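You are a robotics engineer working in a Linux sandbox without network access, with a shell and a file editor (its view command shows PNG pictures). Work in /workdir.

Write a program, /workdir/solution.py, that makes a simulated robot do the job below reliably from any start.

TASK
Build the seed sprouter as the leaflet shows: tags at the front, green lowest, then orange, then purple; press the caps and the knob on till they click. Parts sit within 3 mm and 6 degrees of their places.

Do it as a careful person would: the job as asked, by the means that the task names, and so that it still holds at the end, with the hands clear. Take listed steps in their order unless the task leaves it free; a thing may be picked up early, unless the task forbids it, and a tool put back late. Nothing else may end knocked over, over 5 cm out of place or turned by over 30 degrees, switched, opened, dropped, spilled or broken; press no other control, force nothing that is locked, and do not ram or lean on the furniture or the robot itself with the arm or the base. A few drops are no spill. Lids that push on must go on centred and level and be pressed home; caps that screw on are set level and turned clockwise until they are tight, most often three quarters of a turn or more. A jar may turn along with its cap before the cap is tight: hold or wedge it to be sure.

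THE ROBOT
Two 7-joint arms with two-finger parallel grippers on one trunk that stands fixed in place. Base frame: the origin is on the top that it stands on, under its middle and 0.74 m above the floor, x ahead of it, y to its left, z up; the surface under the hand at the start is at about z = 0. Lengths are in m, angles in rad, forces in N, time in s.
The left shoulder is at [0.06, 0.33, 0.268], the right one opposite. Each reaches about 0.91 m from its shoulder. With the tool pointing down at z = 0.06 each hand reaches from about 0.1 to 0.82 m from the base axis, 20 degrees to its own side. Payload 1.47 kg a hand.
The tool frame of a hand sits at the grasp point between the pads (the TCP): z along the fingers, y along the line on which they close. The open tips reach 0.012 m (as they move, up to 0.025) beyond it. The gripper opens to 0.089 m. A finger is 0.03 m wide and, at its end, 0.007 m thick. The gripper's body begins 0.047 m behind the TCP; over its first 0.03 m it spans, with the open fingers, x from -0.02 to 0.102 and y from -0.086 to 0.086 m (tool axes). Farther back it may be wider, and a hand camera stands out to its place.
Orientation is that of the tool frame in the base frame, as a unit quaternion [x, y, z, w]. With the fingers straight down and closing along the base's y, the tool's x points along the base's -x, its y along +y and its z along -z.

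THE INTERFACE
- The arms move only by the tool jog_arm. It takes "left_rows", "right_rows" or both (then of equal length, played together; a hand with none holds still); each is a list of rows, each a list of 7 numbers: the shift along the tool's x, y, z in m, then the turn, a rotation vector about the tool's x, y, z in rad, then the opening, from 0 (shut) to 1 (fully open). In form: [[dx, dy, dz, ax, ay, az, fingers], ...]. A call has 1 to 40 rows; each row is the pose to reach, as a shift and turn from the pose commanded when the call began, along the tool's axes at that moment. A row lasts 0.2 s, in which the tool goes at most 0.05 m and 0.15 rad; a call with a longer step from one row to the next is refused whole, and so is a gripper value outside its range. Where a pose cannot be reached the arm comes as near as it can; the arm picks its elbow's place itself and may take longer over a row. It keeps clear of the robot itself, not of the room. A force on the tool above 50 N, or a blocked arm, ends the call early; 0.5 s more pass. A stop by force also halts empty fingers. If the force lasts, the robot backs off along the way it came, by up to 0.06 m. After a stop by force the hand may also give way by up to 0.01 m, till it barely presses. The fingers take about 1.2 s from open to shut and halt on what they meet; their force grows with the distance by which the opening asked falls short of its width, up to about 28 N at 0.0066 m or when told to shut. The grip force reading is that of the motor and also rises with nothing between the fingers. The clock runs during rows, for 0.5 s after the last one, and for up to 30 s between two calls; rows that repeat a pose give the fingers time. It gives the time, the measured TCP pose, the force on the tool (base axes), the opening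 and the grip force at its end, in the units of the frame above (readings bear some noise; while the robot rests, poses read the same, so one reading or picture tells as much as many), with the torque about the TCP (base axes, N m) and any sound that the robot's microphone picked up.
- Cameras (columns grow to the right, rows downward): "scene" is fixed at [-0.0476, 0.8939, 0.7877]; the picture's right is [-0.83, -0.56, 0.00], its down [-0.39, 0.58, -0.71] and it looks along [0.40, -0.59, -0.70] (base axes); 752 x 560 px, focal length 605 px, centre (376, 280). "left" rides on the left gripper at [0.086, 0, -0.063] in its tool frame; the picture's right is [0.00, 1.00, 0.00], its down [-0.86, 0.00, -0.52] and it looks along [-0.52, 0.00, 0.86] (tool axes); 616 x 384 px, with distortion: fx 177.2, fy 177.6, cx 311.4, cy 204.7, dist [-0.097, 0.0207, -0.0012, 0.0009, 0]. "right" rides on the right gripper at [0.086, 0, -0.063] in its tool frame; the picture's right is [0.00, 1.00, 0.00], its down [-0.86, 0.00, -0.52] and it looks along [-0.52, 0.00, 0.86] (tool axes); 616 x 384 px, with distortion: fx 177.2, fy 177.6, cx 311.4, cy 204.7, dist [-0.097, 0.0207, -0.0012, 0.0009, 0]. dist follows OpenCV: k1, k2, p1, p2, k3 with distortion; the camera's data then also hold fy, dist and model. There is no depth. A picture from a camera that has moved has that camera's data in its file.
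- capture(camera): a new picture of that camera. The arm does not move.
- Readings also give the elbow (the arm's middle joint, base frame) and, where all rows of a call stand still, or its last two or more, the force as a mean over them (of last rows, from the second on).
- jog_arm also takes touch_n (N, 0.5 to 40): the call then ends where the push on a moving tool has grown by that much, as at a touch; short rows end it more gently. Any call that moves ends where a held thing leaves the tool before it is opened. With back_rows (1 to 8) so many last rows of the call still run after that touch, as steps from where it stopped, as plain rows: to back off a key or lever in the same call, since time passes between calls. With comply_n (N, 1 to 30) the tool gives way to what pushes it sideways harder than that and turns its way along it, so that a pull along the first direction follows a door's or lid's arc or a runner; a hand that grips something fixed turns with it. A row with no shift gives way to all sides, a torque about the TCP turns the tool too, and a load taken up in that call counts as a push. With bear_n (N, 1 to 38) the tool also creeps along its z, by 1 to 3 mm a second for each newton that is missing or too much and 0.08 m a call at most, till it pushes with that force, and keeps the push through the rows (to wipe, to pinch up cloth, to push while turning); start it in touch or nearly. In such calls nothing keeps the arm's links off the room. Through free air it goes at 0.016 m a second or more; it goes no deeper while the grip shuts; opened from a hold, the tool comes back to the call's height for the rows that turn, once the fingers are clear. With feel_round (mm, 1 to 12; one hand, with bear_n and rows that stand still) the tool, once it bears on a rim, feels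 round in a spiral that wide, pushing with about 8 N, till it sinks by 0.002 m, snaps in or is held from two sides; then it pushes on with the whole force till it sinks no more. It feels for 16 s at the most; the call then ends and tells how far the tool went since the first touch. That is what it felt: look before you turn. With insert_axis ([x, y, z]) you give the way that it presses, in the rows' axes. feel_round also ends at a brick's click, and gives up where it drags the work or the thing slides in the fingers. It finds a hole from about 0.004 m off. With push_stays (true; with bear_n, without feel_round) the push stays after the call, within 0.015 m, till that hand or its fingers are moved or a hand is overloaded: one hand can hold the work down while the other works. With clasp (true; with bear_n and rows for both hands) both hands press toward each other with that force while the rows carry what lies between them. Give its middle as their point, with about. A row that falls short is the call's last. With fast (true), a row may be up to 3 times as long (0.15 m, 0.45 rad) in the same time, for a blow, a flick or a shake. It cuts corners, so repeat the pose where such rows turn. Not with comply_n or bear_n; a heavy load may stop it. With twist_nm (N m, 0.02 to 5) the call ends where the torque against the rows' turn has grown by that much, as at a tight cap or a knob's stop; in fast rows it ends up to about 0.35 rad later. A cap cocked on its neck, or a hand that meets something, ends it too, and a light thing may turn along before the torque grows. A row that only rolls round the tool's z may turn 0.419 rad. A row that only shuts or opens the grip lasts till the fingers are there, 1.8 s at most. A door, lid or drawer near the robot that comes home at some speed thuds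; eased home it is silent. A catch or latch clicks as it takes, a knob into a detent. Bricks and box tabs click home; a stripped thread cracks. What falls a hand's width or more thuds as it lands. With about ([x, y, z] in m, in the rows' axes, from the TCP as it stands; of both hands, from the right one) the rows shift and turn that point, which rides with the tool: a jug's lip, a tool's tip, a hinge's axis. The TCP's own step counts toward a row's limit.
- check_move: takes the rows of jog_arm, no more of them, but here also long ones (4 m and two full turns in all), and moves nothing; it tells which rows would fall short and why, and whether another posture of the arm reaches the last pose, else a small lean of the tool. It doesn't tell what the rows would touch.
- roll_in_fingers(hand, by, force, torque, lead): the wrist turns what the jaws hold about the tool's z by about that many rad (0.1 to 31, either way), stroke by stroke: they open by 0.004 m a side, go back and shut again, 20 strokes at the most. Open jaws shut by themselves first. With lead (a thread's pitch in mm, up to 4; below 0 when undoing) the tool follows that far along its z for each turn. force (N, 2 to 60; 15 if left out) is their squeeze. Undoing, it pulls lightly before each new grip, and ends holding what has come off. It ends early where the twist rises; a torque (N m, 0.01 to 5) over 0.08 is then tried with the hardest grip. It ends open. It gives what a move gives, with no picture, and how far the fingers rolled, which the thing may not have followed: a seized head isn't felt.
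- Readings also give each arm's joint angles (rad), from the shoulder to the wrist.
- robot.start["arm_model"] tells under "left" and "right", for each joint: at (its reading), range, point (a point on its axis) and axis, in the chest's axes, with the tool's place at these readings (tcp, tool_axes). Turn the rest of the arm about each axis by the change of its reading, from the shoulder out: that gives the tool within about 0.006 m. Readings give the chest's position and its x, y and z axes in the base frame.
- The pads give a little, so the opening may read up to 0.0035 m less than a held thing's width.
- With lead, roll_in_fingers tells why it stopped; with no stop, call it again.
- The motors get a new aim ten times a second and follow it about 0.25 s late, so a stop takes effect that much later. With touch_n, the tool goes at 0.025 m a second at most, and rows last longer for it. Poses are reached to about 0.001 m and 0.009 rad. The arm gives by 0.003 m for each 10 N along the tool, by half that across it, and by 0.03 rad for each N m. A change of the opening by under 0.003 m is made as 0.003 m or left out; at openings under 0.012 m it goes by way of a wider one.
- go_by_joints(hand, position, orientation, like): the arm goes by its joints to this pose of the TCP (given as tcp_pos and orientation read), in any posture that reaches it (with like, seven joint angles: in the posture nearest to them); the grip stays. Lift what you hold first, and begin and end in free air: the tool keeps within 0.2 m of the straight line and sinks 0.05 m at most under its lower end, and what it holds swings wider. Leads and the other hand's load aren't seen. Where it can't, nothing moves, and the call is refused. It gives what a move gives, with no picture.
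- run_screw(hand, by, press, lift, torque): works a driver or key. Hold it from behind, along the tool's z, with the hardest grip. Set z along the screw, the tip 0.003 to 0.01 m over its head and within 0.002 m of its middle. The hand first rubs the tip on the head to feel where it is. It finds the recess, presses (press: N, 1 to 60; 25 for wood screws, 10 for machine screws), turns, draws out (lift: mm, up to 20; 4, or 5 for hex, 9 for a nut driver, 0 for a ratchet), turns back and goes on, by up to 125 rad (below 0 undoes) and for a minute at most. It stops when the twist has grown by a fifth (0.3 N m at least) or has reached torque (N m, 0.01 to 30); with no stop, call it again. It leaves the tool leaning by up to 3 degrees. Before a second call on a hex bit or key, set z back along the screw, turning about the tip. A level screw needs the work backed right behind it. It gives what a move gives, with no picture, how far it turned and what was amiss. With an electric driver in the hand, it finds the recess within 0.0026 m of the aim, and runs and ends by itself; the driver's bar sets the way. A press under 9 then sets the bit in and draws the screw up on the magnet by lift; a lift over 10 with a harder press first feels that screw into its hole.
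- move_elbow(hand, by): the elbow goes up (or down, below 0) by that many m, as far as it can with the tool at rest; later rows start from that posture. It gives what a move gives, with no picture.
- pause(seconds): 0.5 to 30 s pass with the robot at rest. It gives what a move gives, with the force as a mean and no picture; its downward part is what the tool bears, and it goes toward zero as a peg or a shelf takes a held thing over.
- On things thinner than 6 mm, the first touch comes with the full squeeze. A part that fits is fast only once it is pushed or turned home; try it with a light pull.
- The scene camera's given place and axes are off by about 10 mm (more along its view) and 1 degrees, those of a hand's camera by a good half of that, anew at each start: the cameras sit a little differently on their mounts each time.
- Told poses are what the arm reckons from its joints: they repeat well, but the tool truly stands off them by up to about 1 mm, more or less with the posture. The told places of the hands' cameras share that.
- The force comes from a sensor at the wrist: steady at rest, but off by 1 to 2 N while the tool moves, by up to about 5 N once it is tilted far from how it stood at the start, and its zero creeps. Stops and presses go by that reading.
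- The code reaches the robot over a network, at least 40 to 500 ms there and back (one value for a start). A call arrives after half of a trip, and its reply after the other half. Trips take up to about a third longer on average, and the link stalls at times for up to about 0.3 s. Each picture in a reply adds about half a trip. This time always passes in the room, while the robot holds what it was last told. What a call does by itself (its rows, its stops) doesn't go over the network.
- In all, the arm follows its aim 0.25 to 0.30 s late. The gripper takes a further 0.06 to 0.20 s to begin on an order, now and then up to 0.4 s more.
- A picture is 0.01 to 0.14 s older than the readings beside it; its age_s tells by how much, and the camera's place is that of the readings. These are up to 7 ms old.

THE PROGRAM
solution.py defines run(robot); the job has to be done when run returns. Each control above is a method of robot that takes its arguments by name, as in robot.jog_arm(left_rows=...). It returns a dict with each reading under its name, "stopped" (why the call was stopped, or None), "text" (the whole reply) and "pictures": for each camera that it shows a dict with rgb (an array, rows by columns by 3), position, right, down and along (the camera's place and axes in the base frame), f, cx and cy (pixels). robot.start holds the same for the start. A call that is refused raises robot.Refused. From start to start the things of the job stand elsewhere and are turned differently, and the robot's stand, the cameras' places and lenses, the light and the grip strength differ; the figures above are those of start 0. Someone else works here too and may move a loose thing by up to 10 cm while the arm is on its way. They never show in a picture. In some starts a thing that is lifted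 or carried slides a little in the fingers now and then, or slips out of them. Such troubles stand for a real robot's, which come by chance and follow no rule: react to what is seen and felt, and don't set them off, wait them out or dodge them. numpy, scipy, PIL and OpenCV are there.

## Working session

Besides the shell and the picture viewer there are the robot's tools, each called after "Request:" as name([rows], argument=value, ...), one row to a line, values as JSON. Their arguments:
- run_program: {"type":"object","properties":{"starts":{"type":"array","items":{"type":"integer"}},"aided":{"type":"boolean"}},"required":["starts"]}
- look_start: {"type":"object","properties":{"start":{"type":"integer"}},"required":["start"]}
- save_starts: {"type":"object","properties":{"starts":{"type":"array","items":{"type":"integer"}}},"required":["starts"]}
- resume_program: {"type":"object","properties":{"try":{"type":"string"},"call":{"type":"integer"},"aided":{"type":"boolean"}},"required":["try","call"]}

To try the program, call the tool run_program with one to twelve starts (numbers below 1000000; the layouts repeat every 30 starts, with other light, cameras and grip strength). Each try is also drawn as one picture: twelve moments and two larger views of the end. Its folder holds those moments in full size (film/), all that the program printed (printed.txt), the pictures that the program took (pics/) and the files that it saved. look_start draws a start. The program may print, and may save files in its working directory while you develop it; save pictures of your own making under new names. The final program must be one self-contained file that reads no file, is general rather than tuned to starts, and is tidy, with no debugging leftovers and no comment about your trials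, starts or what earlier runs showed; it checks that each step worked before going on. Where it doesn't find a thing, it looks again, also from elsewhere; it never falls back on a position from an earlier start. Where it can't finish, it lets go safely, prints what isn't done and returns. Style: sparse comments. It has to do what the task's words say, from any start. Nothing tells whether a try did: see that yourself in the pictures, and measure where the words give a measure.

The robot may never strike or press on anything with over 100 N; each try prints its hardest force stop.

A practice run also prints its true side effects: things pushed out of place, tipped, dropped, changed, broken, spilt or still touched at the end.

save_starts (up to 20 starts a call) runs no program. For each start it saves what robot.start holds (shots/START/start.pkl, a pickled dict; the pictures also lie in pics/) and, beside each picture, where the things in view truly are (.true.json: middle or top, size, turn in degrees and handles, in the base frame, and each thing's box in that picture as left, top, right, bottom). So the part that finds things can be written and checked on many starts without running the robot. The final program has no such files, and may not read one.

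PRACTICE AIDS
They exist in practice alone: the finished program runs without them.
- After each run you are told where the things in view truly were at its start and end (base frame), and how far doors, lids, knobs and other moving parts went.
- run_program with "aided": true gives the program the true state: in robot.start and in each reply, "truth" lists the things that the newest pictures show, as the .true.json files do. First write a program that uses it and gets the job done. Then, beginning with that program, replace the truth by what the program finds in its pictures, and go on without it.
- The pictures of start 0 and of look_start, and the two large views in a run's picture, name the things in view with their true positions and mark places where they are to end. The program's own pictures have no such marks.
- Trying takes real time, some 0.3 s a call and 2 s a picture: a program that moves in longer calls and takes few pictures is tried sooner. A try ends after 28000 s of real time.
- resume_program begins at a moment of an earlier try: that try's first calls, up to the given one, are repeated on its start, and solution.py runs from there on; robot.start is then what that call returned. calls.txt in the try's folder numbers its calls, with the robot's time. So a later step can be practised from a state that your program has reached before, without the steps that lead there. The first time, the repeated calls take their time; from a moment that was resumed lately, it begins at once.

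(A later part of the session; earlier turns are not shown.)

```bash
cd /workdir && cat src/50_finding.py
```

```text
CAMERA = np.array([0.086, 0, -0.063])
# The room is unknown beyond the table, so a hand looks from no farther out than this.
OVERHANG = 0.08
TABLE = (0.52, 0.0), (0.6, 0.95)
OVERVIEWS = [(0.4, 0.48, -65), (0.55, 0.3, 0), (0.24, 0.06, 30), (0.58, 0.06, -160)]
SCAN = [(x, y * way) for x, way in ((0.2, 1), (0.47, -1), (0.75, 1))
        for y in (-0.6, -0.2, 0.2, 0.6)]
KIT = [LEAFLET, BASIN, LID] + [SIEVE] * 3 + [TRAY] * 3 + [RACK, KNOB] + [CAP] * 3
NUDGES = {LEAFLET: [shift(way * x * MM) for x in (20, 40, 60, 80) for way in (1, -1)],
          **dict.fromkeys((TRAY, CAP), [turn(EZ * way * 30 * DEG) for way in (1, -1)])}


def lying(kind):
    return shift(0, -kind.height / 2, kind.halves[0, 1]) @ turn(-EX * PI / 2)


def reversed_pose(kind, pose):
    return pose @ shift(z=kind.height) @ turn(EY * PI)


def alike(kind, pose):
    folds = min(kind.folds, 12)
    return [pose @ turn(EZ * 2 * PI * k / folds) for k in range(folds)]


def y_down(kind, pose):
    return min(alike(kind, pose), key=lambda T: round(T[2, 1], 2))


def unpacked(kind):
    """A thing as it comes, with all that stands in it."""
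    group = [Thing(kind, lying(kind) if kind is CAP else np.eye(4))]
    if kind is RACK:
        group += [Thing(DIVIDER, shift(0, y * MM, 6 * MM)) for y in SLOTS]
        group += [Thing(tag, shift(-0.087, y * MM, 6 * MM)) for tag, y in zip(TAGS, SLOTS)]
    for thing in group:
        thing.base = group[0]
    return group


def apart(thing, boxes):
    """Whether the cores of a thing's solids lie outside the boxes."""
    return boxes.distance(apply(thing.pose, thing.kind.middles)).min() > 0


def all_turns(T):
    """Downward tool orientations all round, those like T first."""
    return [tool_down(0, 0, 0, yaw_of(T) + k * PI / 4) for k in (0, 1, -1, 2, -2, 3, -3, 4)]


def table_outline(chart, parts):
    """The hull of the wood that surrounds the parts."""
    wood = cv2.erode(np.uint8(chart.layer("wood", 0.0) > 0.8), np.ones((3, 3))) > 0
    used = Boxes(parts).distance(chart.grid.reshape(-1, 3)).reshape(wood.shape) < 0.05
    labels = cv2.connectedComponents(np.uint8(wood | used))[1]
    top = wood & (labels == np.bincount(labels[wood]).argmax())
    return cv2.convexHull(np.float32(chart.grid[top][:, :2]))


class Finder(Room):
    """Keeps the room's things where the hand cameras see them."""

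    def shoot(self, arm, reply=None):
        picture = (reply or self.robot.capture(camera=arm.side))["pictures"][arm.side]
        other = self.other(arm)
        return Shot(picture, arm, np.vstack([arm.forward(arm.q)[1], arm.column,
                                             other.balls(other.q), other.column]))

    @property
    def basin(self):
        return next(t for t in self.things if t.kind is BASIN)

    def group(self, thing):
        return [t for t in self.things if t.base is thing.base]

    def rest(self, group):
        return [t for t in self.things if t not in group] + [POLE]

    def on_table(self, point):
        """How far a point lies inside the table's edge."""
        return cv2.pointPolygonTest(self.table, (float(point[0]), float(point[1])), True)

    def off_columns(self, point):
        return all(norm((point - arm.shoulder)[:2]) > COLUMN + 5 * MM for arm in self.arms)

    def vacant(self, point, scene):
        return self.off_columns(point) and Boxes(scene).distance([point * [1, 1, 0]])[0] > 3 * MM

    def face(self, thing, shots, scene):
        """Turn a square part's front to where it is seen; returns whether that was plain."""
        colour, on, beside, facing = thing.kind.front
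        poses, seen = [thing.pose @ turn(EZ * k * PI / 2) for k in range(4)], []
        for T in poses:
            boxes = Boxes(scene + [Thing(thing.kind, T)] * (thing.kind is not SIEVE))
            there, around = (coverage(shots, boxes, colour, apply(T, points), T[:3, :3] @ facing)
                             for points in (on, beside))
            seen.append(there * (1 - around))
        thing.pose = poses[np.argmax(seen)]
        return max(seen) - sorted(seen)[-2] > 0.4

    def rate(self, group, shots, scene, radii=(6, 3, 2), freedom=ON_TABLE):
        """Fit a group to the shots; 0 unless its edges and colours are there."""
        support = adjust([group], shots, scene, radii, freedom)[0]
        paint = [coverage(shots, Boxes(scene), *entry) for entry in paint_of(group)]
        paint = paint[:1] * 2 if group[0].kind in PLATES else paint
        outlined = support > (0.3 if group[0].kind is CAP and min(paint) > 0.55 else 0.55)
        coloured = sorted(paint)[-2] > (0.25 if support > 0.85 else 0.42)
        return support * np.mean(paint) if outlined and coloured else 0

    def search(self, group, chart, moves, scene):
        """Put a group on the best of these places, if it is seen at any."""
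        trials, middle = [], shift(*group[0].middle)
        for T in moves:
            if not self.vacant(apply(T, group[0].middle), scene):
                continue
            for nudge in [np.eye(4), *NUDGES.get(group[0].kind, [])]:
                move = T @ middle @ nudge @ inv(middle)
                trial = [Thing(t.kind, move @ t.pose) for t in group]
                if trial[0].kind.front and len(trial) == 1:
                    adjust([trial], chart.shots, scene, (8, 4))
                    self.face(trial[0], chart.shots, scene)
                quality = self.rate(trial, chart.shots, scene)
                if quality and self.vacant(trial[0].middle, scene):
                    trials.append((quality, trial))
                    break
        quality, trial = max(trials, key=lambda entry: entry[0], default=(0, []))
        for thing, found in zip(group, trial if quality else []):
            thing.pose = found.pose
        return quality

    def viewpoint(self, arm, point, turns, heights, angles=(9, 20, 32, 45)):
        """The first free tool pose whose camera sees point from that high and that far aside."""
        boxes = self.obstacles()
        for height, angle, T in product(heights, angles, turns):
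            sight = CAMERA + height * np.array([-np.tan(angle * DEG), 0, 1])
            T = shift(*(point - apply(T, sight))) @ T
            found = arm.posture(T)
            if (found and found[1] < 2.5
                    and min(map(self.on_table, (T[:3, 3], apply(T, CAMERA)))) > -OVERHANG
                    and self.clearance(arm, found[0], boxes, load=arm.load) > 0.02
                    and not boxes.hide(apply(T, CAMERA), point[None] + 0.03 * EZ, 0)[0]):
                return T
        return None

    def overlook(self, x, y):
        """A picture of that part of the table from high above, if an arm gets there."""
        point = np.array([x, y, 0.02])
        for arm in sorted(self.arms, key=lambda arm: norm(arm.shoulder - point)):
            T = self.viewpoint(arm, point, all_turns(arm.pose), [0.37], (15, 28, 40, 50))
            if T is not None:
                with suppress(Blocked):
                    self.travel(arm, T)
                    return self.shoot(arm)
        return None

    def scan(self, hints, ignored=(), supports=()):
        """Charts of the table, at the hinted places first and then all over."""
        places = sorted(SCAN, key=lambda place: norm(place - hints[0])) if hints else SCAN
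        for place in [*hints, *places]:
            shot = self.on_table(place) > -0.25 and self.overlook(*place)
            if shot:
                yield Chart([shot], Boxes(self.rest(ignored)), place, [0.33] * 2, 3 * MM, supports)

    def circle(self, arm, point, yaw, heights):
        """Close pictures of a point from those of its four sides that the arm gets to."""
        sides = [tool_down(0, 0, 0, yaw + k * PI / 2) for k in range(4)]
        outward = np.cross(point - arm.shoulder, EZ)
        views = [self.viewpoint(arm, point, [T, turn(0.5 * outward) @ T], heights, (33, 24))
                 for T in sides]
        shots = []
        for T in sorted([T for T in views if T is not None],
                        key=lambda T: -arm.posture(T)[0][6] * np.sign(arm.q[6])):
            with suppress(Blocked):
                self.travel(arm, T)
                shots.append(self.shoot(arm))
        return shots

    def all_round(self, thing, middle):
        """Close pictures of a part from the handier arm and, if those are few, from the other."""
        near, shots = 0.2 if thing.kind in LARGE else 0.16, []
        yaw = (thing.setbacks + 1) // 3 * 35 * DEG
        for arm in sorted(self.arms, key=lambda arm: abs(norm(arm.shoulder - middle) - 0.48)):
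            if len(shots) < 2:
                arm.opening = FULL_OPENING
                shots += self.circle(arm, middle, yaw, (near, near + 0.05, near + 0.1))
        return shots

    def settle(self, kind, guess, shots, scene):
        """Fits of a part near guess, lying level or leaning on something, each with its merit."""
        middle, boxes = Thing(kind, guess).middle, Boxes(scene)
        leans = product((0.3, 0.6, 0.95), yaw_of(guess) + np.arange(8) * PI / 4)
        for tilt, way in [(None, 0), (0, 0), *leans]:
            T = turn_about(middle, (tilt or 0) * about_z(way)[:, 0]) @ guess
            sunk = apply(guess, kind.corners)[:, 2].min() - apply(T, kind.corners)[:, 2].min()
            trial = Thing(kind, raised(T, sunk), fallen=True)
            freedom = ON_TABLE if tilt is None else ANY_WAY
            adjust([[trial]], shots, scene, (14, 9, 6, 4)[kind not in LARGE:], freedom)
            if kind.front:
                self.face(trial, shots, scene)
            merit = self.rate([trial], shots, scene, (3, 2, 2), freedom)
            points = apply(trial.pose, kind.points)
            slot = 4 * MM * (kind in PLATES and upright(trial.pose))
            if tilt is None:
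                possible = apart(trial, boxes) or gap(guess, trial.pose)[0] < 3 * MM
                yield 1.12 * merit * possible, trial
            elif min(boxes.distance(points).min() + slot, points[:, 2].min()) > -4.5 * MM:
                yield merit * apart(trial, boxes), trial

    def likely_poses(self, thing, chart, count):
        """Where a chart suggests that a single part lies, the likeliest first."""
        kind, scene, found = thing.kind, self.rest([thing]), []
        attitudes = [np.eye(4)] if kind in LARGE else [np.eye(4), lying(kind)]
        shapes = [Thing(kind, T, fallen=True) for T in attitudes]
        poses = [T @ shape.pose for shape in shapes for T in chart.peaks([shape], count)]
        poses = [T for T in poses if self.off_columns(Thing(kind, T).middle)]
        twins = [t.middle for t in scene if t.kind is kind]
        poses = [T for T in poses if all(norm(Thing(kind, T).middle - m) > 0.012 for m in twins)]
        for T in thing.guesses + poses:
            trial = Thing(kind, T, fallen=True)
            looks = np.prod([coverage(chart.shots, Boxes(scene), *p) for p in paint_of([trial])])
            found.append((looks * adjust([[trial]], chart.shots, scene, (4, 2, 2))[0], T))
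        found.sort(key=lambda entry: -entry[0])
        self.note("looks", *[(round(float(v), 2), (Thing(kind, T).middle / MM).round().tolist()) for v, T in found[:3]])
        return [T for looks, T in found
                if looks > (0.06 if self.on_table(T[:2, 3]) > -0.03 else 0.4)][:3]

    def examine(self, thing, guess, supports):
        """Check from several sides whether and how a part lies at about that pose."""
        kind, scene, middle = thing.kind, self.rest([thing]), Thing(thing.kind, guess).middle
        shots = self.all_round(thing, middle)
        if not shots:
            return False
        boxes = Boxes(scene)
        chart = Chart(shots, boxes, middle, [kind.radius + 0.04] * 2, 1.5 * MM, supports)
        poses = [guess, *self.likely_poses(thing, chart, 1)[:2]]
        poses += [T for T in thing.guesses if gap(T, guess)[0] < 0.04]
        if kind in LARGE:
            lifted = (raised(guess, z) for z in np.arange(0.02, 0.2, 5 * MM))
            poses += [T for T in lifted if boxes.distance(apply(T, kind.points)).min() > 0][:1]
        merit, trial = max((fit for T in poses for fit in self.settle(kind, T, shots, scene)),
                           key=lambda fit: fit[0])
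        self.note("EXAMINE", len(shots), merit)
        if merit:
            thing.pose = y_down(kind, trial.pose)
        return merit > 0

    def find_part(self, thing):
        """Search for a single part, which may have toppled or come to lie on something."""
        supports = [t for t in self.things if thing.kind not in LARGE and t.kind is not LEAFLET]
        self.note("FELL", thing.pose[:3, 3] / MM)
        thing.fallen, thing.astray, thing.checked = True, True, False
        thing.pose, seen = shift(*thing.middle[:2]), []
        for chart in self.scan([thing.middle[:2]], [thing], supports):
            for pose in self.likely_poses(thing, chart, 8):
                middle = Thing(thing.kind, pose).middle
                if all(norm(middle - point) > 0.02 for point in seen):
                    seen.append(middle)
                    if self.examine(thing, pose, supports):
                        thing.astray = False
                        return
        raise Lost("the %s is nowhere to be seen" % thing.kind.name)

    def find_again(self, thing):
        """Search the table for a thing, together with what it stands in."""
        if thing.base.kind not in (BASIN, RACK):
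            return self.find_part(thing)
        group, shown = self.group(thing), self.shown_by(thing)
        trial = [Thing(t.kind, t.pose) for t in shown]
        for chart in self.scan([thing.middle[:2]], group):
            if self.search(trial, chart, chart.peaks(trial, 6), self.rest(group)):
                return move_group(group, trial[0].pose @ inv(shown[0].pose))
        raise Lost("the %s is nowhere to be seen" % thing.base.kind.name)

    def enter(self, group, chart, moves):
        found = self.search(group, chart, moves, self.rest(group))
        if found:
            self.things += group
        return found

    def overview(self):
        shots = [self.shoot(arm, self.robot.start) for arm in self.arms]
        for arm in self.arms:
            arm.move(raised(arm.aim, max(0.34 - arm.aim[2, 3], 0)))
        for arm in self.arms:
            views = [tool_down(x, y * arm.outward, 0.33, side * DEG * arm.outward)
                     for x, y, side in OVERVIEWS]
            for T in sorted(views, key=lambda T: -arm.posture(T)[0][6] * np.sign(arm.q[6])):
                self.travel(arm, T)
                shots.append(self.shoot(arm))
        return shots

    def take_stock(self, shots):
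        """Enter what the overview shows; returns the groups it misses and places to try."""
        chart = Chart(shots, Boxes([POLE]), *TABLE, 5 * MM)
        plain = [Thing(kind, T) for kind in (BASIN, LID, SIEVE)
                 for T in chart.peaks(unpacked(kind), KIT.count(kind))]
        adjust([[t] for t in plain], shots, plain + [POLE], (8, 6, 4, 3, 2, 2), arms=self.arms)
        missing, hints = [], []
        for kind in dict.fromkeys(KIT):
            if kind in (LEAFLET, BASIN, RACK):
                chart = Chart(shots, self.obstacles(), *TABLE, (8 if kind is LEAFLET else 4) * MM)
            moves = chart.peaks(unpacked(kind), 2 * KIT.count(kind) + 2)
            groups = [unpacked(kind) for _ in range(KIT.count(kind))]
            groups = [g for g in groups if not self.enter(g, chart, moves)]
            boxes = self.obstacles()
            places = [T[:2, 3] for T in moves if boxes.distance(T[None, :3, 3])[0] > 0.01]
            missing, hints = missing + groups, hints + places[:2 * len(groups)]
        return missing, hints

    def study_basin(self, shots):
        """Look at the basin from all sides, for its label and the cameras' exact mounts."""
        basin = self.basin
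        close = [shot for arm in self.arms
                 for shot in self.circle(arm, basin.middle, yaw_of(basin.pose), (0.19, 0.24, 0.3))]
        plain = [[t] for t in self.things if t.kind in (BASIN, LID, SIEVE)]
        adjust(plain, shots + close, self.rest([]), (6, 3, 2, 2), arms=self.arms)
        self.face(basin, shots + close, self.rest([basin]))

    def survey(self):
        shots = self.overview()
        missing, hints = self.take_stock(shots)
        self.table = table_outline(Chart(shots, self.obstacles(), *TABLE, 0.01),
                                   [t for t in self.things if t.kind is not LEAFLET])
        for chart in self.scan(hints) if missing else ():
            missing = [g for g in missing if not self.enter(g, chart, chart.peaks(g, 6))]
            if not missing:
                break
        if missing:
            raise Trouble("not found: " + ", ".join(g[0].kind.name for g in missing))
        self.study_basin(shots)

    def shown_by(self, thing):
        """The members by which a thing's group is recognised."""
        group = self.group(thing)
        return [t for t in group if t.kind in (BASIN, TRAY, LID)][::-1] or group

    def refine(self, thing, shot):
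        """Correct a thing's group by a close picture; False if it is not seen where expected."""
        group, shown = self.group(thing), self.shown_by(thing)
        trial = [Thing(t.kind, t.pose) for t in shown]
        freedom = [AT_REST if thing.kind is BASIN else ON_TABLE]
        if thing.kind in PLATES and upright(thing.pose):
            freedom = EDGE_ON, flat(*thing.middle, yaw_of(thing.pose))
        support = adjust([trial], [shot], self.rest(group), (5, 3, 2, 2), *freedom)[0]
        self.note("refine", thing.kind.name, support, untwist(inv(shown[0].pose) @ trial[0].pose)[[0, 1, 5]] / MM)
        if (support < (0.3 if thing.kind is CAP else 0.5)
                or norm(trial[0].middle - shown[0].middle) > 5 * MM):
            return False
        move_group(group, trial[0].pose @ inv(shown[0].pose))
        return True

    def measure(self, thing, shot):
        """Fit a thing's group to a picture; False if it is not seen near its place."""
        group, shown, fits = self.group(thing), self.shown_by(thing), []
        on_edge = thing.fallen and thing.kind in PLATES and upright(thing.pose)
        for way in (0 * EX, EX, -EX, EY, -EY):
            trial = [Thing(t.kind, shift(*way * 0.01) @ t.pose, t.fallen) for t in shown]
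            fits.append((self.rate(trial, [shot], self.rest(group), (7, 4, 2, 2),
                                   AT_REST if on_edge else ON_TABLE), trial[0].pose))
            if fits[-1][0] > 0.75 or len(group) > 1:
                break
        merit, pose = max(fits, key=lambda fit: fit[0])
        if merit:
            move_group(group, pose @ inv(shown[0].pose))
        return merit > 0

    def locate(self, arm, thing, turns, angles=(9, 20, 32, 45), near=None):
        """Measure a thing from close above, searching for it if it is no longer there."""
        thing = thing if thing.base.kind is RACK else self.shown_by(thing)[0]
        arm.opening = arm.opening if arm.held else FULL_OPENING
        near = near or (0.2 if thing.kind.radius > 0.03 else 0.15)
        heights = near, near + 0.02, near + 0.05, near + 0.12
        for look, yaw in enumerate((0, 0, 0, PI, PI, PI / 2, -PI / 2)):
            T = self.viewpoint(arm, thing.middle, [turn(EZ * yaw) @ T for T in turns], heights,
                               angles[look % 2:])
            if T is None:
                T = self.viewpoint(arm, thing.middle, all_turns(turns[0])[look:], heights)
            if T is None:
                raise Blocked("no view of the " + thing.kind.name)
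            self.travel(arm, T)
            shot = self.shoot(arm)
            if self.measure(thing, shot):
                return shot
            if look % 2:
                self.find_again(thing)
        raise Trouble("the %s cannot be made out" % thing.kind.name)
```

```bash
cd /workdir && cat src/20_vision.py src/40_motion.py
```

```text
ON_TABLE = np.array([0.02, 0.02, 1e-6, 1e-6, 1e-6, 0.2])
EDGE_ON = np.array([2e-5, 0.02, 1e-6, 1e-6, 1e-6, 0.2])
AT_REST = np.array([0.02, 0.02, 1e-6, 1e-6, 1e-6, 0.003])
ANY_WAY = np.array([0.02, 0.02, 0.02, 0.2, 0.2, 0.2])
UNSEEN = 0.35
WOOD = np.array([0, -0.39, -0.87])
MOUNT_ERROR = np.array([0.006, 0.006, 0.008, 0.012, 0.012, 0.012])


def ramp(x, zero, one):
    return np.clip((x - zero) / (one - zero), 0, 1)


def white_balance(rgb):
    """Gains that take out a camera's colour cast, judged by the wood in its picture."""
    logs = np.log(np.float32(rgb) + 8).reshape(-1, 3)
    red, green, blue = logs.T
    wood = logs[(red > 4.3) & (abs(red - green - 0.5) < 0.38) & (green - blue > 0.25)]
    cast = np.median(np.vstack([wood - wood[:, :1], WOOD]), 0) - WOOD
    return np.exp(0.85 * (cast.max() - cast))


def colour_maps(image):
    red, green, blue = np.log(image + 8).transpose(2, 0, 1)
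    g, b, tint = green - red, blue - red, green - blue
    wood = ramp(g, -0.12, -0.22) * ramp(g, -0.75, -0.6) * ramp(tint, 0.1, 0.22)
    light = image.max(2) / np.median(np.append(image[..., 0][wood > 0.9], 170))
    plain = ramp(g, -0.22, -0.12) * ramp(g, 0.2, 0.1) * ramp(b, -0.55, -0.38)
    orange = ramp(tint, 0.4, 0.6) * ramp(image @ ORANGE / np.exp(0.35 * red), 11, 14.5)
    maps = {"wood": wood,
            "pale": ramp(g, -0.25, -0.15) * ramp(g, 0.25, 0.15) * ramp(light, 0.35, 0.65),
            "white": plain * ramp(light, 0.85, 1.1),
            "green": ramp(g, -0.15, 0.02) * ramp(tint, 0.3, 0.45),
            "teal": ramp(g, -0.02, 0.08) * ramp(tint, 0.6, 0.45) * ramp(light, 1.05, 0.85),
            "red": ramp(g, -0.7, -0.9) * ramp(b, -0.75, -1.0),
            "purple": ramp(g, -0.3, -0.45) * ramp(tint, 0.1, -0.15),
            "orange": cv2.morphologyEx(orange, cv2.MORPH_CLOSE, np.ones((7, 7)))}
    return {name: np.float32(values) for name, values in maps.items()}


def sample(image, uv, method=cv2.INTER_LINEAR):
    return cv2.remap(image, np.float32(uv), None, method)


def lever(frame, points, gradient):
    """How a measure with this gradient changes when the points move by a twist in frame."""
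    g = gradient @ frame[:3, :3]
    return np.c_[g, np.cross(apply(inv(frame), points), g)]


class Shot:
    """A hand camera's picture; free marks the pixels that the robot does not cover."""

    def __init__(self, picture, arm, links):
        self.arm = arm
        self.told = np.eye(4)
        self.told[:3] = np.transpose([picture[k] for k in ("right", "down", "along", "position")])
        self.lens = np.array([[picture["f"], 0, picture["cx"] - 0.5],
                              [0, picture["fy"], picture["cy"] - 0.5], [0, 0, 1]])
        self.dist = np.array(picture["dist"])
        balanced = np.minimum(picture["rgb"] * arm.gains, 255)
        self.image = cv2.GaussianBlur(np.float32(balanced), (0, 0), 0.6)
        self.colours = colour_maps(self.image)
        self.free = self.uncovered(arm.hand(arm.pose)[:-2], links)

    def uncovered(self, hand, links):
        rows, columns = self.image.shape[:2]
        uv = np.dstack(np.meshgrid(np.arange(0.5, columns, 2), np.arange(0.5, rows, 2)))
        rays = cv2.undistortPoints(uv.reshape(-1, 1, 2), self.lens, self.dist)[:, 0]
        rays = np.c_[rays, np.ones(len(rays))]
        rays /= norm(rays, axis=1, keepdims=True)

        def covered(balls, grow):
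            centres = apply(inv(self.pose), balls[:, :3])
            along = np.maximum(rays @ centres.T, 0)
            inside = along ** 2 - (centres ** 2).sum(1) + (balls[:, 3] + grow) ** 2
            entry = np.where(inside > 0, along - np.sqrt(abs(inside)), 9).min(1)
            hit = (entry < 9) & (apply(self.pose, rays * entry[:, None])[:, 2] > 0)
            hit = hit.reshape(uv.shape[:2])
            return cv2.resize(np.uint8(hit), (columns, rows), interpolation=cv2.INTER_NEAREST)

        fingers = cv2.dilate(covered(hand, 0.012) & (self.image.max(2) < 40), np.ones((5, 5)))
        free = np.float32((fingers | covered(hand, 0.002) | covered(links, -0.005)) == 0)
        free[:3] = free[-45:] = free[:, :3] = free[:, -3:] = 0
        return free

    @property
    def pose(self):
        return self.told @ twist(self.arm.mount)

    @property
    def eye(self):
        return self.pose[:3, 3]

    def project(self, points):
        q = apply(inv(self.pose), points)
        x, y = (np.clip(q[..., k] / np.maximum(q[..., 2], 1e-6), -5, 5) for k in (0, 1))
        k1, k2, p1, p2, k3 = self.dist
        r = x * x + y * y
        scale = 1 + r * (k1 + r * (k2 + r * k3)) + 2 * (p1 * y + p2 * x)
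        bent = np.stack([x * scale + p2 * r, y * scale + p1 * r], -1)
        return bent @ self.lens[:2, :2] + self.lens[:2, 2]

    def outline(self, corners):
        """Points along the silhouette of a convex body, and its direction at each."""
        q = apply(inv(self.pose), corners)
        if q[:, 2].min() < 0.01:
            return np.zeros((2, 0, 3))
        a = corners[cv2.convexHull(np.float32(q[:, :2] / q[:, 2:]), returnPoints=False)[:, 0]]
        b = np.roll(a, -1, axis=0)
        lengths = np.minimum(norm(self.project(b) - self.project(a), axis=1), 160) + 1e-9
        along = np.arange(1.5, lengths.sum(), 3)
        side = np.searchsorted(lengths.cumsum(), along)
        rest = (lengths.cumsum()[side] - along) / lengths[side]
        return b[side] - (b - a)[side] * rest[:, None], (b - a)[side]

    def edges(self, thing, own, others, radius):
        """The thing's edge points in view: gradient and offset (px) to the picture's edges."""
        eye = self.eye
        close = radius <= 3 and norm(thing.middle - eye) < 0.25
        pieces = []
        for figures, depth in ((thing.kind.bodies, 2), (thing.kind.marks * int(close), 1)):
            for corners, contrast in figures:
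                points, ways = self.outline(apply(thing.pose, corners))
                keep = ~own.hide(eye, eye + (points - eye) * depth, -0.6 * MM)
                pieces.append(np.c_[points, ways, np.tile(contrast, (len(points), 1))][keep])
        pieces = np.vstack(pieces + [np.zeros((0, 9))])
        if len(pieces):
            free = sample(self.free, self.project(pieces[None, :, :3]))[0] > 0.99
            pieces = pieces[free & ~others.hide(eye, pieces[:, :3], MM)]
        if not len(pieces):
            return None
        points, ways, contrast = np.hsplit(pieces, 3)
        uv = self.project(points)
        outward = (self.project(points + 1e-3 * ways) - uv)[:, ::-1] * [1, -1]
        outward /= norm(outward, axis=1, keepdims=True) + 1e-12
        steps = np.arange(-radius - 1, radius + 1.01, 0.25)
        across = uv[:, None] + steps[:, None] * outward[:, None]
        profile = sample(self.image, across, cv2.INTER_CUBIC)
        rise = np.einsum("nsc,nc->ns", profile[:, :-4] - profile[:, 4:], contrast)
        before, at, after, steps = rise[:, :-2], rise[:, 1:-1], rise[:, 2:], steps[3:-3]
        peak = (at >= np.maximum(before, after)) & (at > 6)
        merit = peak * at * np.exp(-0.5 * (steps / radius) ** 2)
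        best = np.arange(len(points)), merit.argmax(1)
        bend = np.minimum(before - 2 * at + after, -1e-6)[best]
        offset = steps[best[1]] + 0.125 * (before - after)[best] / bend
        gradient = np.transpose([((self.project(points + 1e-5 * e) - uv) * outward).sum(1) / 1e-5
                                 for e in np.eye(3)])
        return points, gradient, np.where(merit[best] > 0, offset, 1e3)


def move_group(group, T):
    for thing in group:
        thing.pose = T @ thing.pose


def adjust(groups, shots, scene, radii, freedom=ON_TABLE, frame=None, arms=()):
    """Fit rigid groups of things, and the camera mounts of arms, to the edges in the shots.

    Returns the share of each group's visible outline that lies on an edge.
    """
    sigma = np.concatenate([freedom] * len(groups) + [MOUNT_ERROR] * len(arms))
    total = np.concatenate([np.zeros(6 * len(groups))] + [arm.mount for arm in arms])
    for radius in radii:
        frames = [shift(*g[0].middle) if frame is None else frame for g in groups]
        rows = [np.zeros((0, len(sigma) + 2))]
        for k, thing in [(k, thing) for k, group in enumerate(groups) for thing in group]:
            others = Boxes([t for t in {*scene, *groups[k]} if t is not thing])
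            own = Boxes([t for t in groups[k] if len(t.kind.bodies + t.kind.marks) > 1])
            for shot in shots:
                found = shot.edges(thing, own, others, radius)
                if not found:
                    continue
                points, gradient, offset = found
                block = np.zeros((len(points), len(sigma) // 6, 6))
                block[:, k] = lever(frames[k], points, gradient)
                if shot.arm in arms:
                    mount = len(groups) + arms.index(shot.arm)
                    block[:, mount] = -lever(shot.pose, points, gradient)
                rows.append(np.c_[block.reshape(len(points), -1), offset, np.full(len(points), k)])
        rows = np.vstack(rows)
        J, offset, owner = rows[:, :-2], rows[:, -2], rows[:, -1]
        step = np.zeros(len(sigma))
        for scale in radius * np.array([0.8, 0.5, 0.35, 0.25, 0.25]):
            weight = (offset < 100) / (1 + ((J @ step - offset) / scale) ** 2)
            step = np.linalg.solve(J.T * weight @ J + np.diag(sigma ** -2.0),
                                   J.T @ (weight * offset) - total / sigma ** 2)
        total += step
        for group, F, v in zip(groups, frames, step.reshape(-1, 6)):
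            move_group(group, F @ twist(v) @ inv(F))
        for arm, v in zip(arms, step.reshape(-1, 6)[len(groups):]):
            arm.mount = arm.mount + v
    agrees = abs(J @ step - offset) < 1.0
    return [agrees[owner == k].sum() / ((owner == k).sum() + 2) for k in range(len(groups))]


def blend(shots, weights, colour, points):
    maps = [1 - s.colours[colour[4:]] if colour.startswith("not ") else s.colours[colour]
            for s in shots]
    values = [sample(m, shot.project(points)) for m, shot in zip(maps, shots)]
    return (np.einsum("s...,s...", weights, values) + 1e-3 * UNSEEN) / (np.sum(weights, 0) + 1e-3)


def steepness(shot, points, facing=EZ):
    way = shot.eye - points
    cosine = np.maximum(way @ facing / norm(way, axis=-1), 0)
    return sample(shot.free, shot.project(points)) * cosine ** 6


def coverage(shots, boxes, colour, points, facing=EZ):
    """How much of these points is seen in that colour."""
    weights = [steepness(s, points[None], facing) * ~boxes.hide(s.eye, points, -0.6 * MM)
               for s in shots]
    return blend(shots, weights, colour, points[None]).mean()


def paint_of(group):
    """Colours and where they are to be seen; small parts stand out against what they lie on."""
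    first = group[0]
    # From afar, the orange tag cannot be told from the rack's wood.
    group = [t for t in group if t.kind is not TAGS[1]] if first.kind is RACK else [first]
    paint = [(colour, apply(t.pose, points)) for t in group for colour, points in t.kind.paint]
    if len(paint) == 1 and first.kind is not RACK:
        colour, points = paint[0]
        around = first.middle + dots(range(-60, 61, 3), range(-60, 61, 3), [0])
        around = around[abs(Boxes(group).distance(around) - 5 * MM) < 3 * MM]
        paint += [(colour, 2 * first.middle - points),
                  ("not " + colour if first.fallen else "wood", around)]
    return [(colour, np.vstack([p for c, p in paint if c == colour])) for colour in dict(paint)]


class Chart:
    """Shots laid over the table and the supports on it and blended, steep views counting most."""

    def __init__(self, shots, boxes, middle, reach, cell, supports=()):
        self.shots, self.cell, self.layers = shots, cell, {}
        xs, ys = (np.arange(m - r, m + r, cell) for m, r in zip(middle, reach))
        self.grid = np.stack(np.meshgrid(xs, ys, [0.0], indexing="ij"), -1)[:, :, 0]
        self.grid[..., 2] = Boxes(supports).floor(self.grid.reshape(-1, 3)).reshape(len(xs), -1)
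        coarse = self.grid[2::4, 2::4] + 0.01 * EZ
        self.open = [cv2.resize(np.float32(~boxes.hide(s.eye, coarse.reshape(-1, 3), 0))
                                .reshape(coarse.shape[:2]), (len(ys), len(xs))) for s in shots]

    def layer(self, colour, z):
        if (colour, z) not in self.layers:
            points = self.grid + z * EZ
            weights = [steepness(s, points) * seen for s, seen in zip(self.shots, self.open)]
            self.layers[colour, z] = np.float32(blend(self.shots, weights, colour, points))
        return self.layers[colour, z]

    def match(self, colour, points):
        n = int(abs(points[:, :2]).max() / self.cell) + 1
        cells, levels = np.int32(np.round(points[:, :2] / self.cell)) + n, points[:, 2].round(2)
        score = 0
        for level in np.unique(levels):
            kernel = np.zeros((2 * n + 1, 2 * n + 1), np.float32)
            np.add.at(kernel, tuple(cells[levels == level].T), 1 / len(points))
            layer = self.layer(colour, points[levels == level, 2].mean().round(3))
            score = score + cv2.filter2D(layer, -1, kernel, borderType=cv2.BORDER_CONSTANT)
        return score

    def peaks(self, group, count):
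        """The level moves that bring a group onto the places which look most like it."""
        home, paint = shift(*-group[0].middle[:2]), paint_of(group)
        step, span = {CAP: (30, 180), KNOB: (45, 180), RACK: (4, 360), LEAFLET: (4, 360),
                      **dict.fromkeys(PLATES, (6, 180))}.get(group[0].kind, (6, 90))
        turns = [turn(EZ * yaw * DEG) @ home for yaw in range(0, span, step)]
        scores = np.prod([[self.match(c, apply(T, p)) for T in turns] for c, p in paint], 0)
        best, found = scores.max(0), []
        for _ in range(count):
            i, j = np.unravel_index(best.argmax(), best.shape)
            if best[i, j] > 0.05:
                found.append(shift(*self.grid[i, j]) @ turns[scores[:, i, j].argmax()])
            best[norm(self.grid - self.grid[i, j], axis=2) < max(group[0].kind.radius, 0.018)] = 0
        return found


def tool_down(x, y, z, camera_side):
    return flat(x, y, z, camera_side) @ DOWN


class Room:
    """What stands on the table, and how the arms get around it."""

    def __init__(self, robot):
        self.robot = robot
        self.arms = [Arm(robot, "left"), Arm(robot, "right")]
        self.things = []

    def other(self, arm):
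        return self.arms[arm is self.arms[0]]

    def obstacles(self, *ignored, extra=()):
        skip = ignored + tuple(arm.held for arm in self.arms)
        return Boxes([t for t in self.things if t not in skip] + [POLE, *extra])

    def clearance(self, arm, q, boxes, T=None, opening=None, load=None):
        """Least room around an arm and its load, leaving out the other arm's moving links."""
        reached, links = arm.forward(q)
        T = reached if T is None else T
        load = np.zeros((0, 4)) if load is None else np.c_[apply(T, load), np.zeros(len(load))]
        balls = np.vstack([links[3:], arm.hand(T, opening), load])
        room = np.minimum(boxes.distance(balls[:, :3]), balls[:, 2]) - balls[:, 3]
        hand = np.vstack([arm.hand(T, FULL_OPENING), load])
        own = np.vstack([arm.column, links[:3] - [0, 0, 0, 0.025]])
        return min(room.min(), ball_gap(hand, own) - 0.017,
                   ball_gap(links[6:], arm.stand) + 0.02,
                   ball_gap(np.vstack([links[3:], hand]), self.other(arm).stand) - 0.017)

    def escape(self, arm, T):
        """The way out from a column so near that only wide open fingers keep clear of it."""
        for owner in self.arms:
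            if ball_gap(arm.hand(T, 0.03), owner.column) < 0.028:
                away = (T[:3, 3] - owner.shoulder) * [1, 1, 0]
                return shift(*0.025 * away / norm(away))
        return None

    def waypoints(self, arm, goal, limit):
        """Postures to pass after the start and before the goal, the plainest choices first."""
        def above(T, z, pull, swing):
            inward = np.r_[(arm.shoulder - T[:3, 3])[:2], 0]
            T = shift(*np.cross(inward, EZ) * swing / norm(inward)) @ raised(T, max(z - T[2, 3], 0))
            for share in np.linspace(pull, 1, 6):
                found = arm.posture(shift(*inward * (1 - 0.4 / norm(inward)) * share) @ T)
                if found and found[1] < limit:
                    return [found[0]]
            return []

        yield [], []
        for swing, pull, z in product((0, 0.1, -0.1), (0, 1), (0.14, 0.2, 0.26, 0.32, 0.38)):
            yield [above(T, z, pull, swing) if swing or pull or T[2, 3] < z else []
                   for T in (arm.pose, goal)]

    def route(self, arm, goal):
        """Joint angles along a clear way to goal."""
        end = arm.posture(goal)
        if end is None:
            raise Blocked("the %s arm cannot reach that far" % arm.side)
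        boxes, load = self.obstacles(), arm.load
        rooms = np.array([self.clearance(arm, q, boxes, load=load) for q in (arm.q, end[0])])
        ends = np.array([arm.pose[:3, 3], goal[:3, 3]])

        def clear(q, margin):
            away = norm(arm.forward(q)[0][:3, 3] - ends, axis=1)
            need = min(margin, *(rooms - 4 * MM + 4 * margin * away))
            return self.clearance(arm, q, boxes, load=load) >= need

        rolls, margins = (None, 0.5, 1, 0), [0.015] if arm.held else [0.03, 0.012]
        for roll_at, margin in [*product(rolls, margins), *product(rolls, [0.005])]:
            for first, last in self.waypoints(arm, goal, end[1] + 1.5):
                out, back, way = [arm.q] + first, last + [end[0]], []
                if roll_at is not None:
                    q = out[-1] + roll_at * (back[0] - out[-1])
                    out += [np.r_[q[:6], out[-1][6]], np.r_[q[:6], back[0][6]]]
                for a, b in zip(out + back, out[1:] + back):
                    length = gap(arm.forward(a)[0], arm.forward(b)[0])[0]
                    n = int(max(abs(b - a).max() / 0.12, length / 0.03)) + 1
                    way += list(np.linspace(a, b, n + 1)[1:])
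                if all(clear(q, margin) for q in way):
                    return way
        raise Blocked("no clear way for the %s arm" % arm.side)

    def make_way(self, arm, postures):
        """Swing the other arm aside if it stands near these postures of arm."""
        other = self.other(arm)
        swept = np.vstack([arm.balls(q) for q in postures])
        best, choice = ball_gap(swept, other.balls(other.q)[3:]), None
        for bearing in np.array([0, 25, 45, 65, 85]) * DEG * other.outward:
            if best > (0.09 if choice is None else 0.16):
                break
            x, y = other.shoulder[:2] + 0.38 * np.array([np.cos(bearing), np.sin(bearing)])
            roll = np.clip(other.q[6] * other.signs[6], -2, 2)
            T = tool_down(x, y, 0.34, bearing - roll)
            room = ball_gap(swept, other.balls(other.posture(T)[0])[3:])
            if room > best + 0.01:
                best, choice = room, T
        if choice is not None:
            self.drive(other, self.route(other, choice), choice)

    def drive(self, arm, way, goal):
        stops = [arm.forward(q)[0] for q in way[:-1]] + [goal]
        arm.follow(path([arm.aim, *stops], 0.045, 0.14))
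        if norm(arm.forward(arm.q)[1][3] - arm.forward(way[-1])[1][3]) > 0.06:
            with suppress(self.robot.Refused):
                arm.read(self.robot.go_by_joints(
                    hand=arm.side, position=goal[:3, 3].tolist(), like=way[-1].tolist(),
                    orientation=Rotation.from_matrix(goal[:3, :3]).as_quat().tolist()))
                arm.aim = arm.pose

    def travel(self, arm, goal, then=()):
        """Go to goal; then names tool poses that are to follow from there."""
        way = self.route(arm, goal)
        later = [found[0] for found in map(arm.posture, then) if found]
        self.make_way(arm, way[::-2] + later)
        self.drive(arm, way, goal)
```

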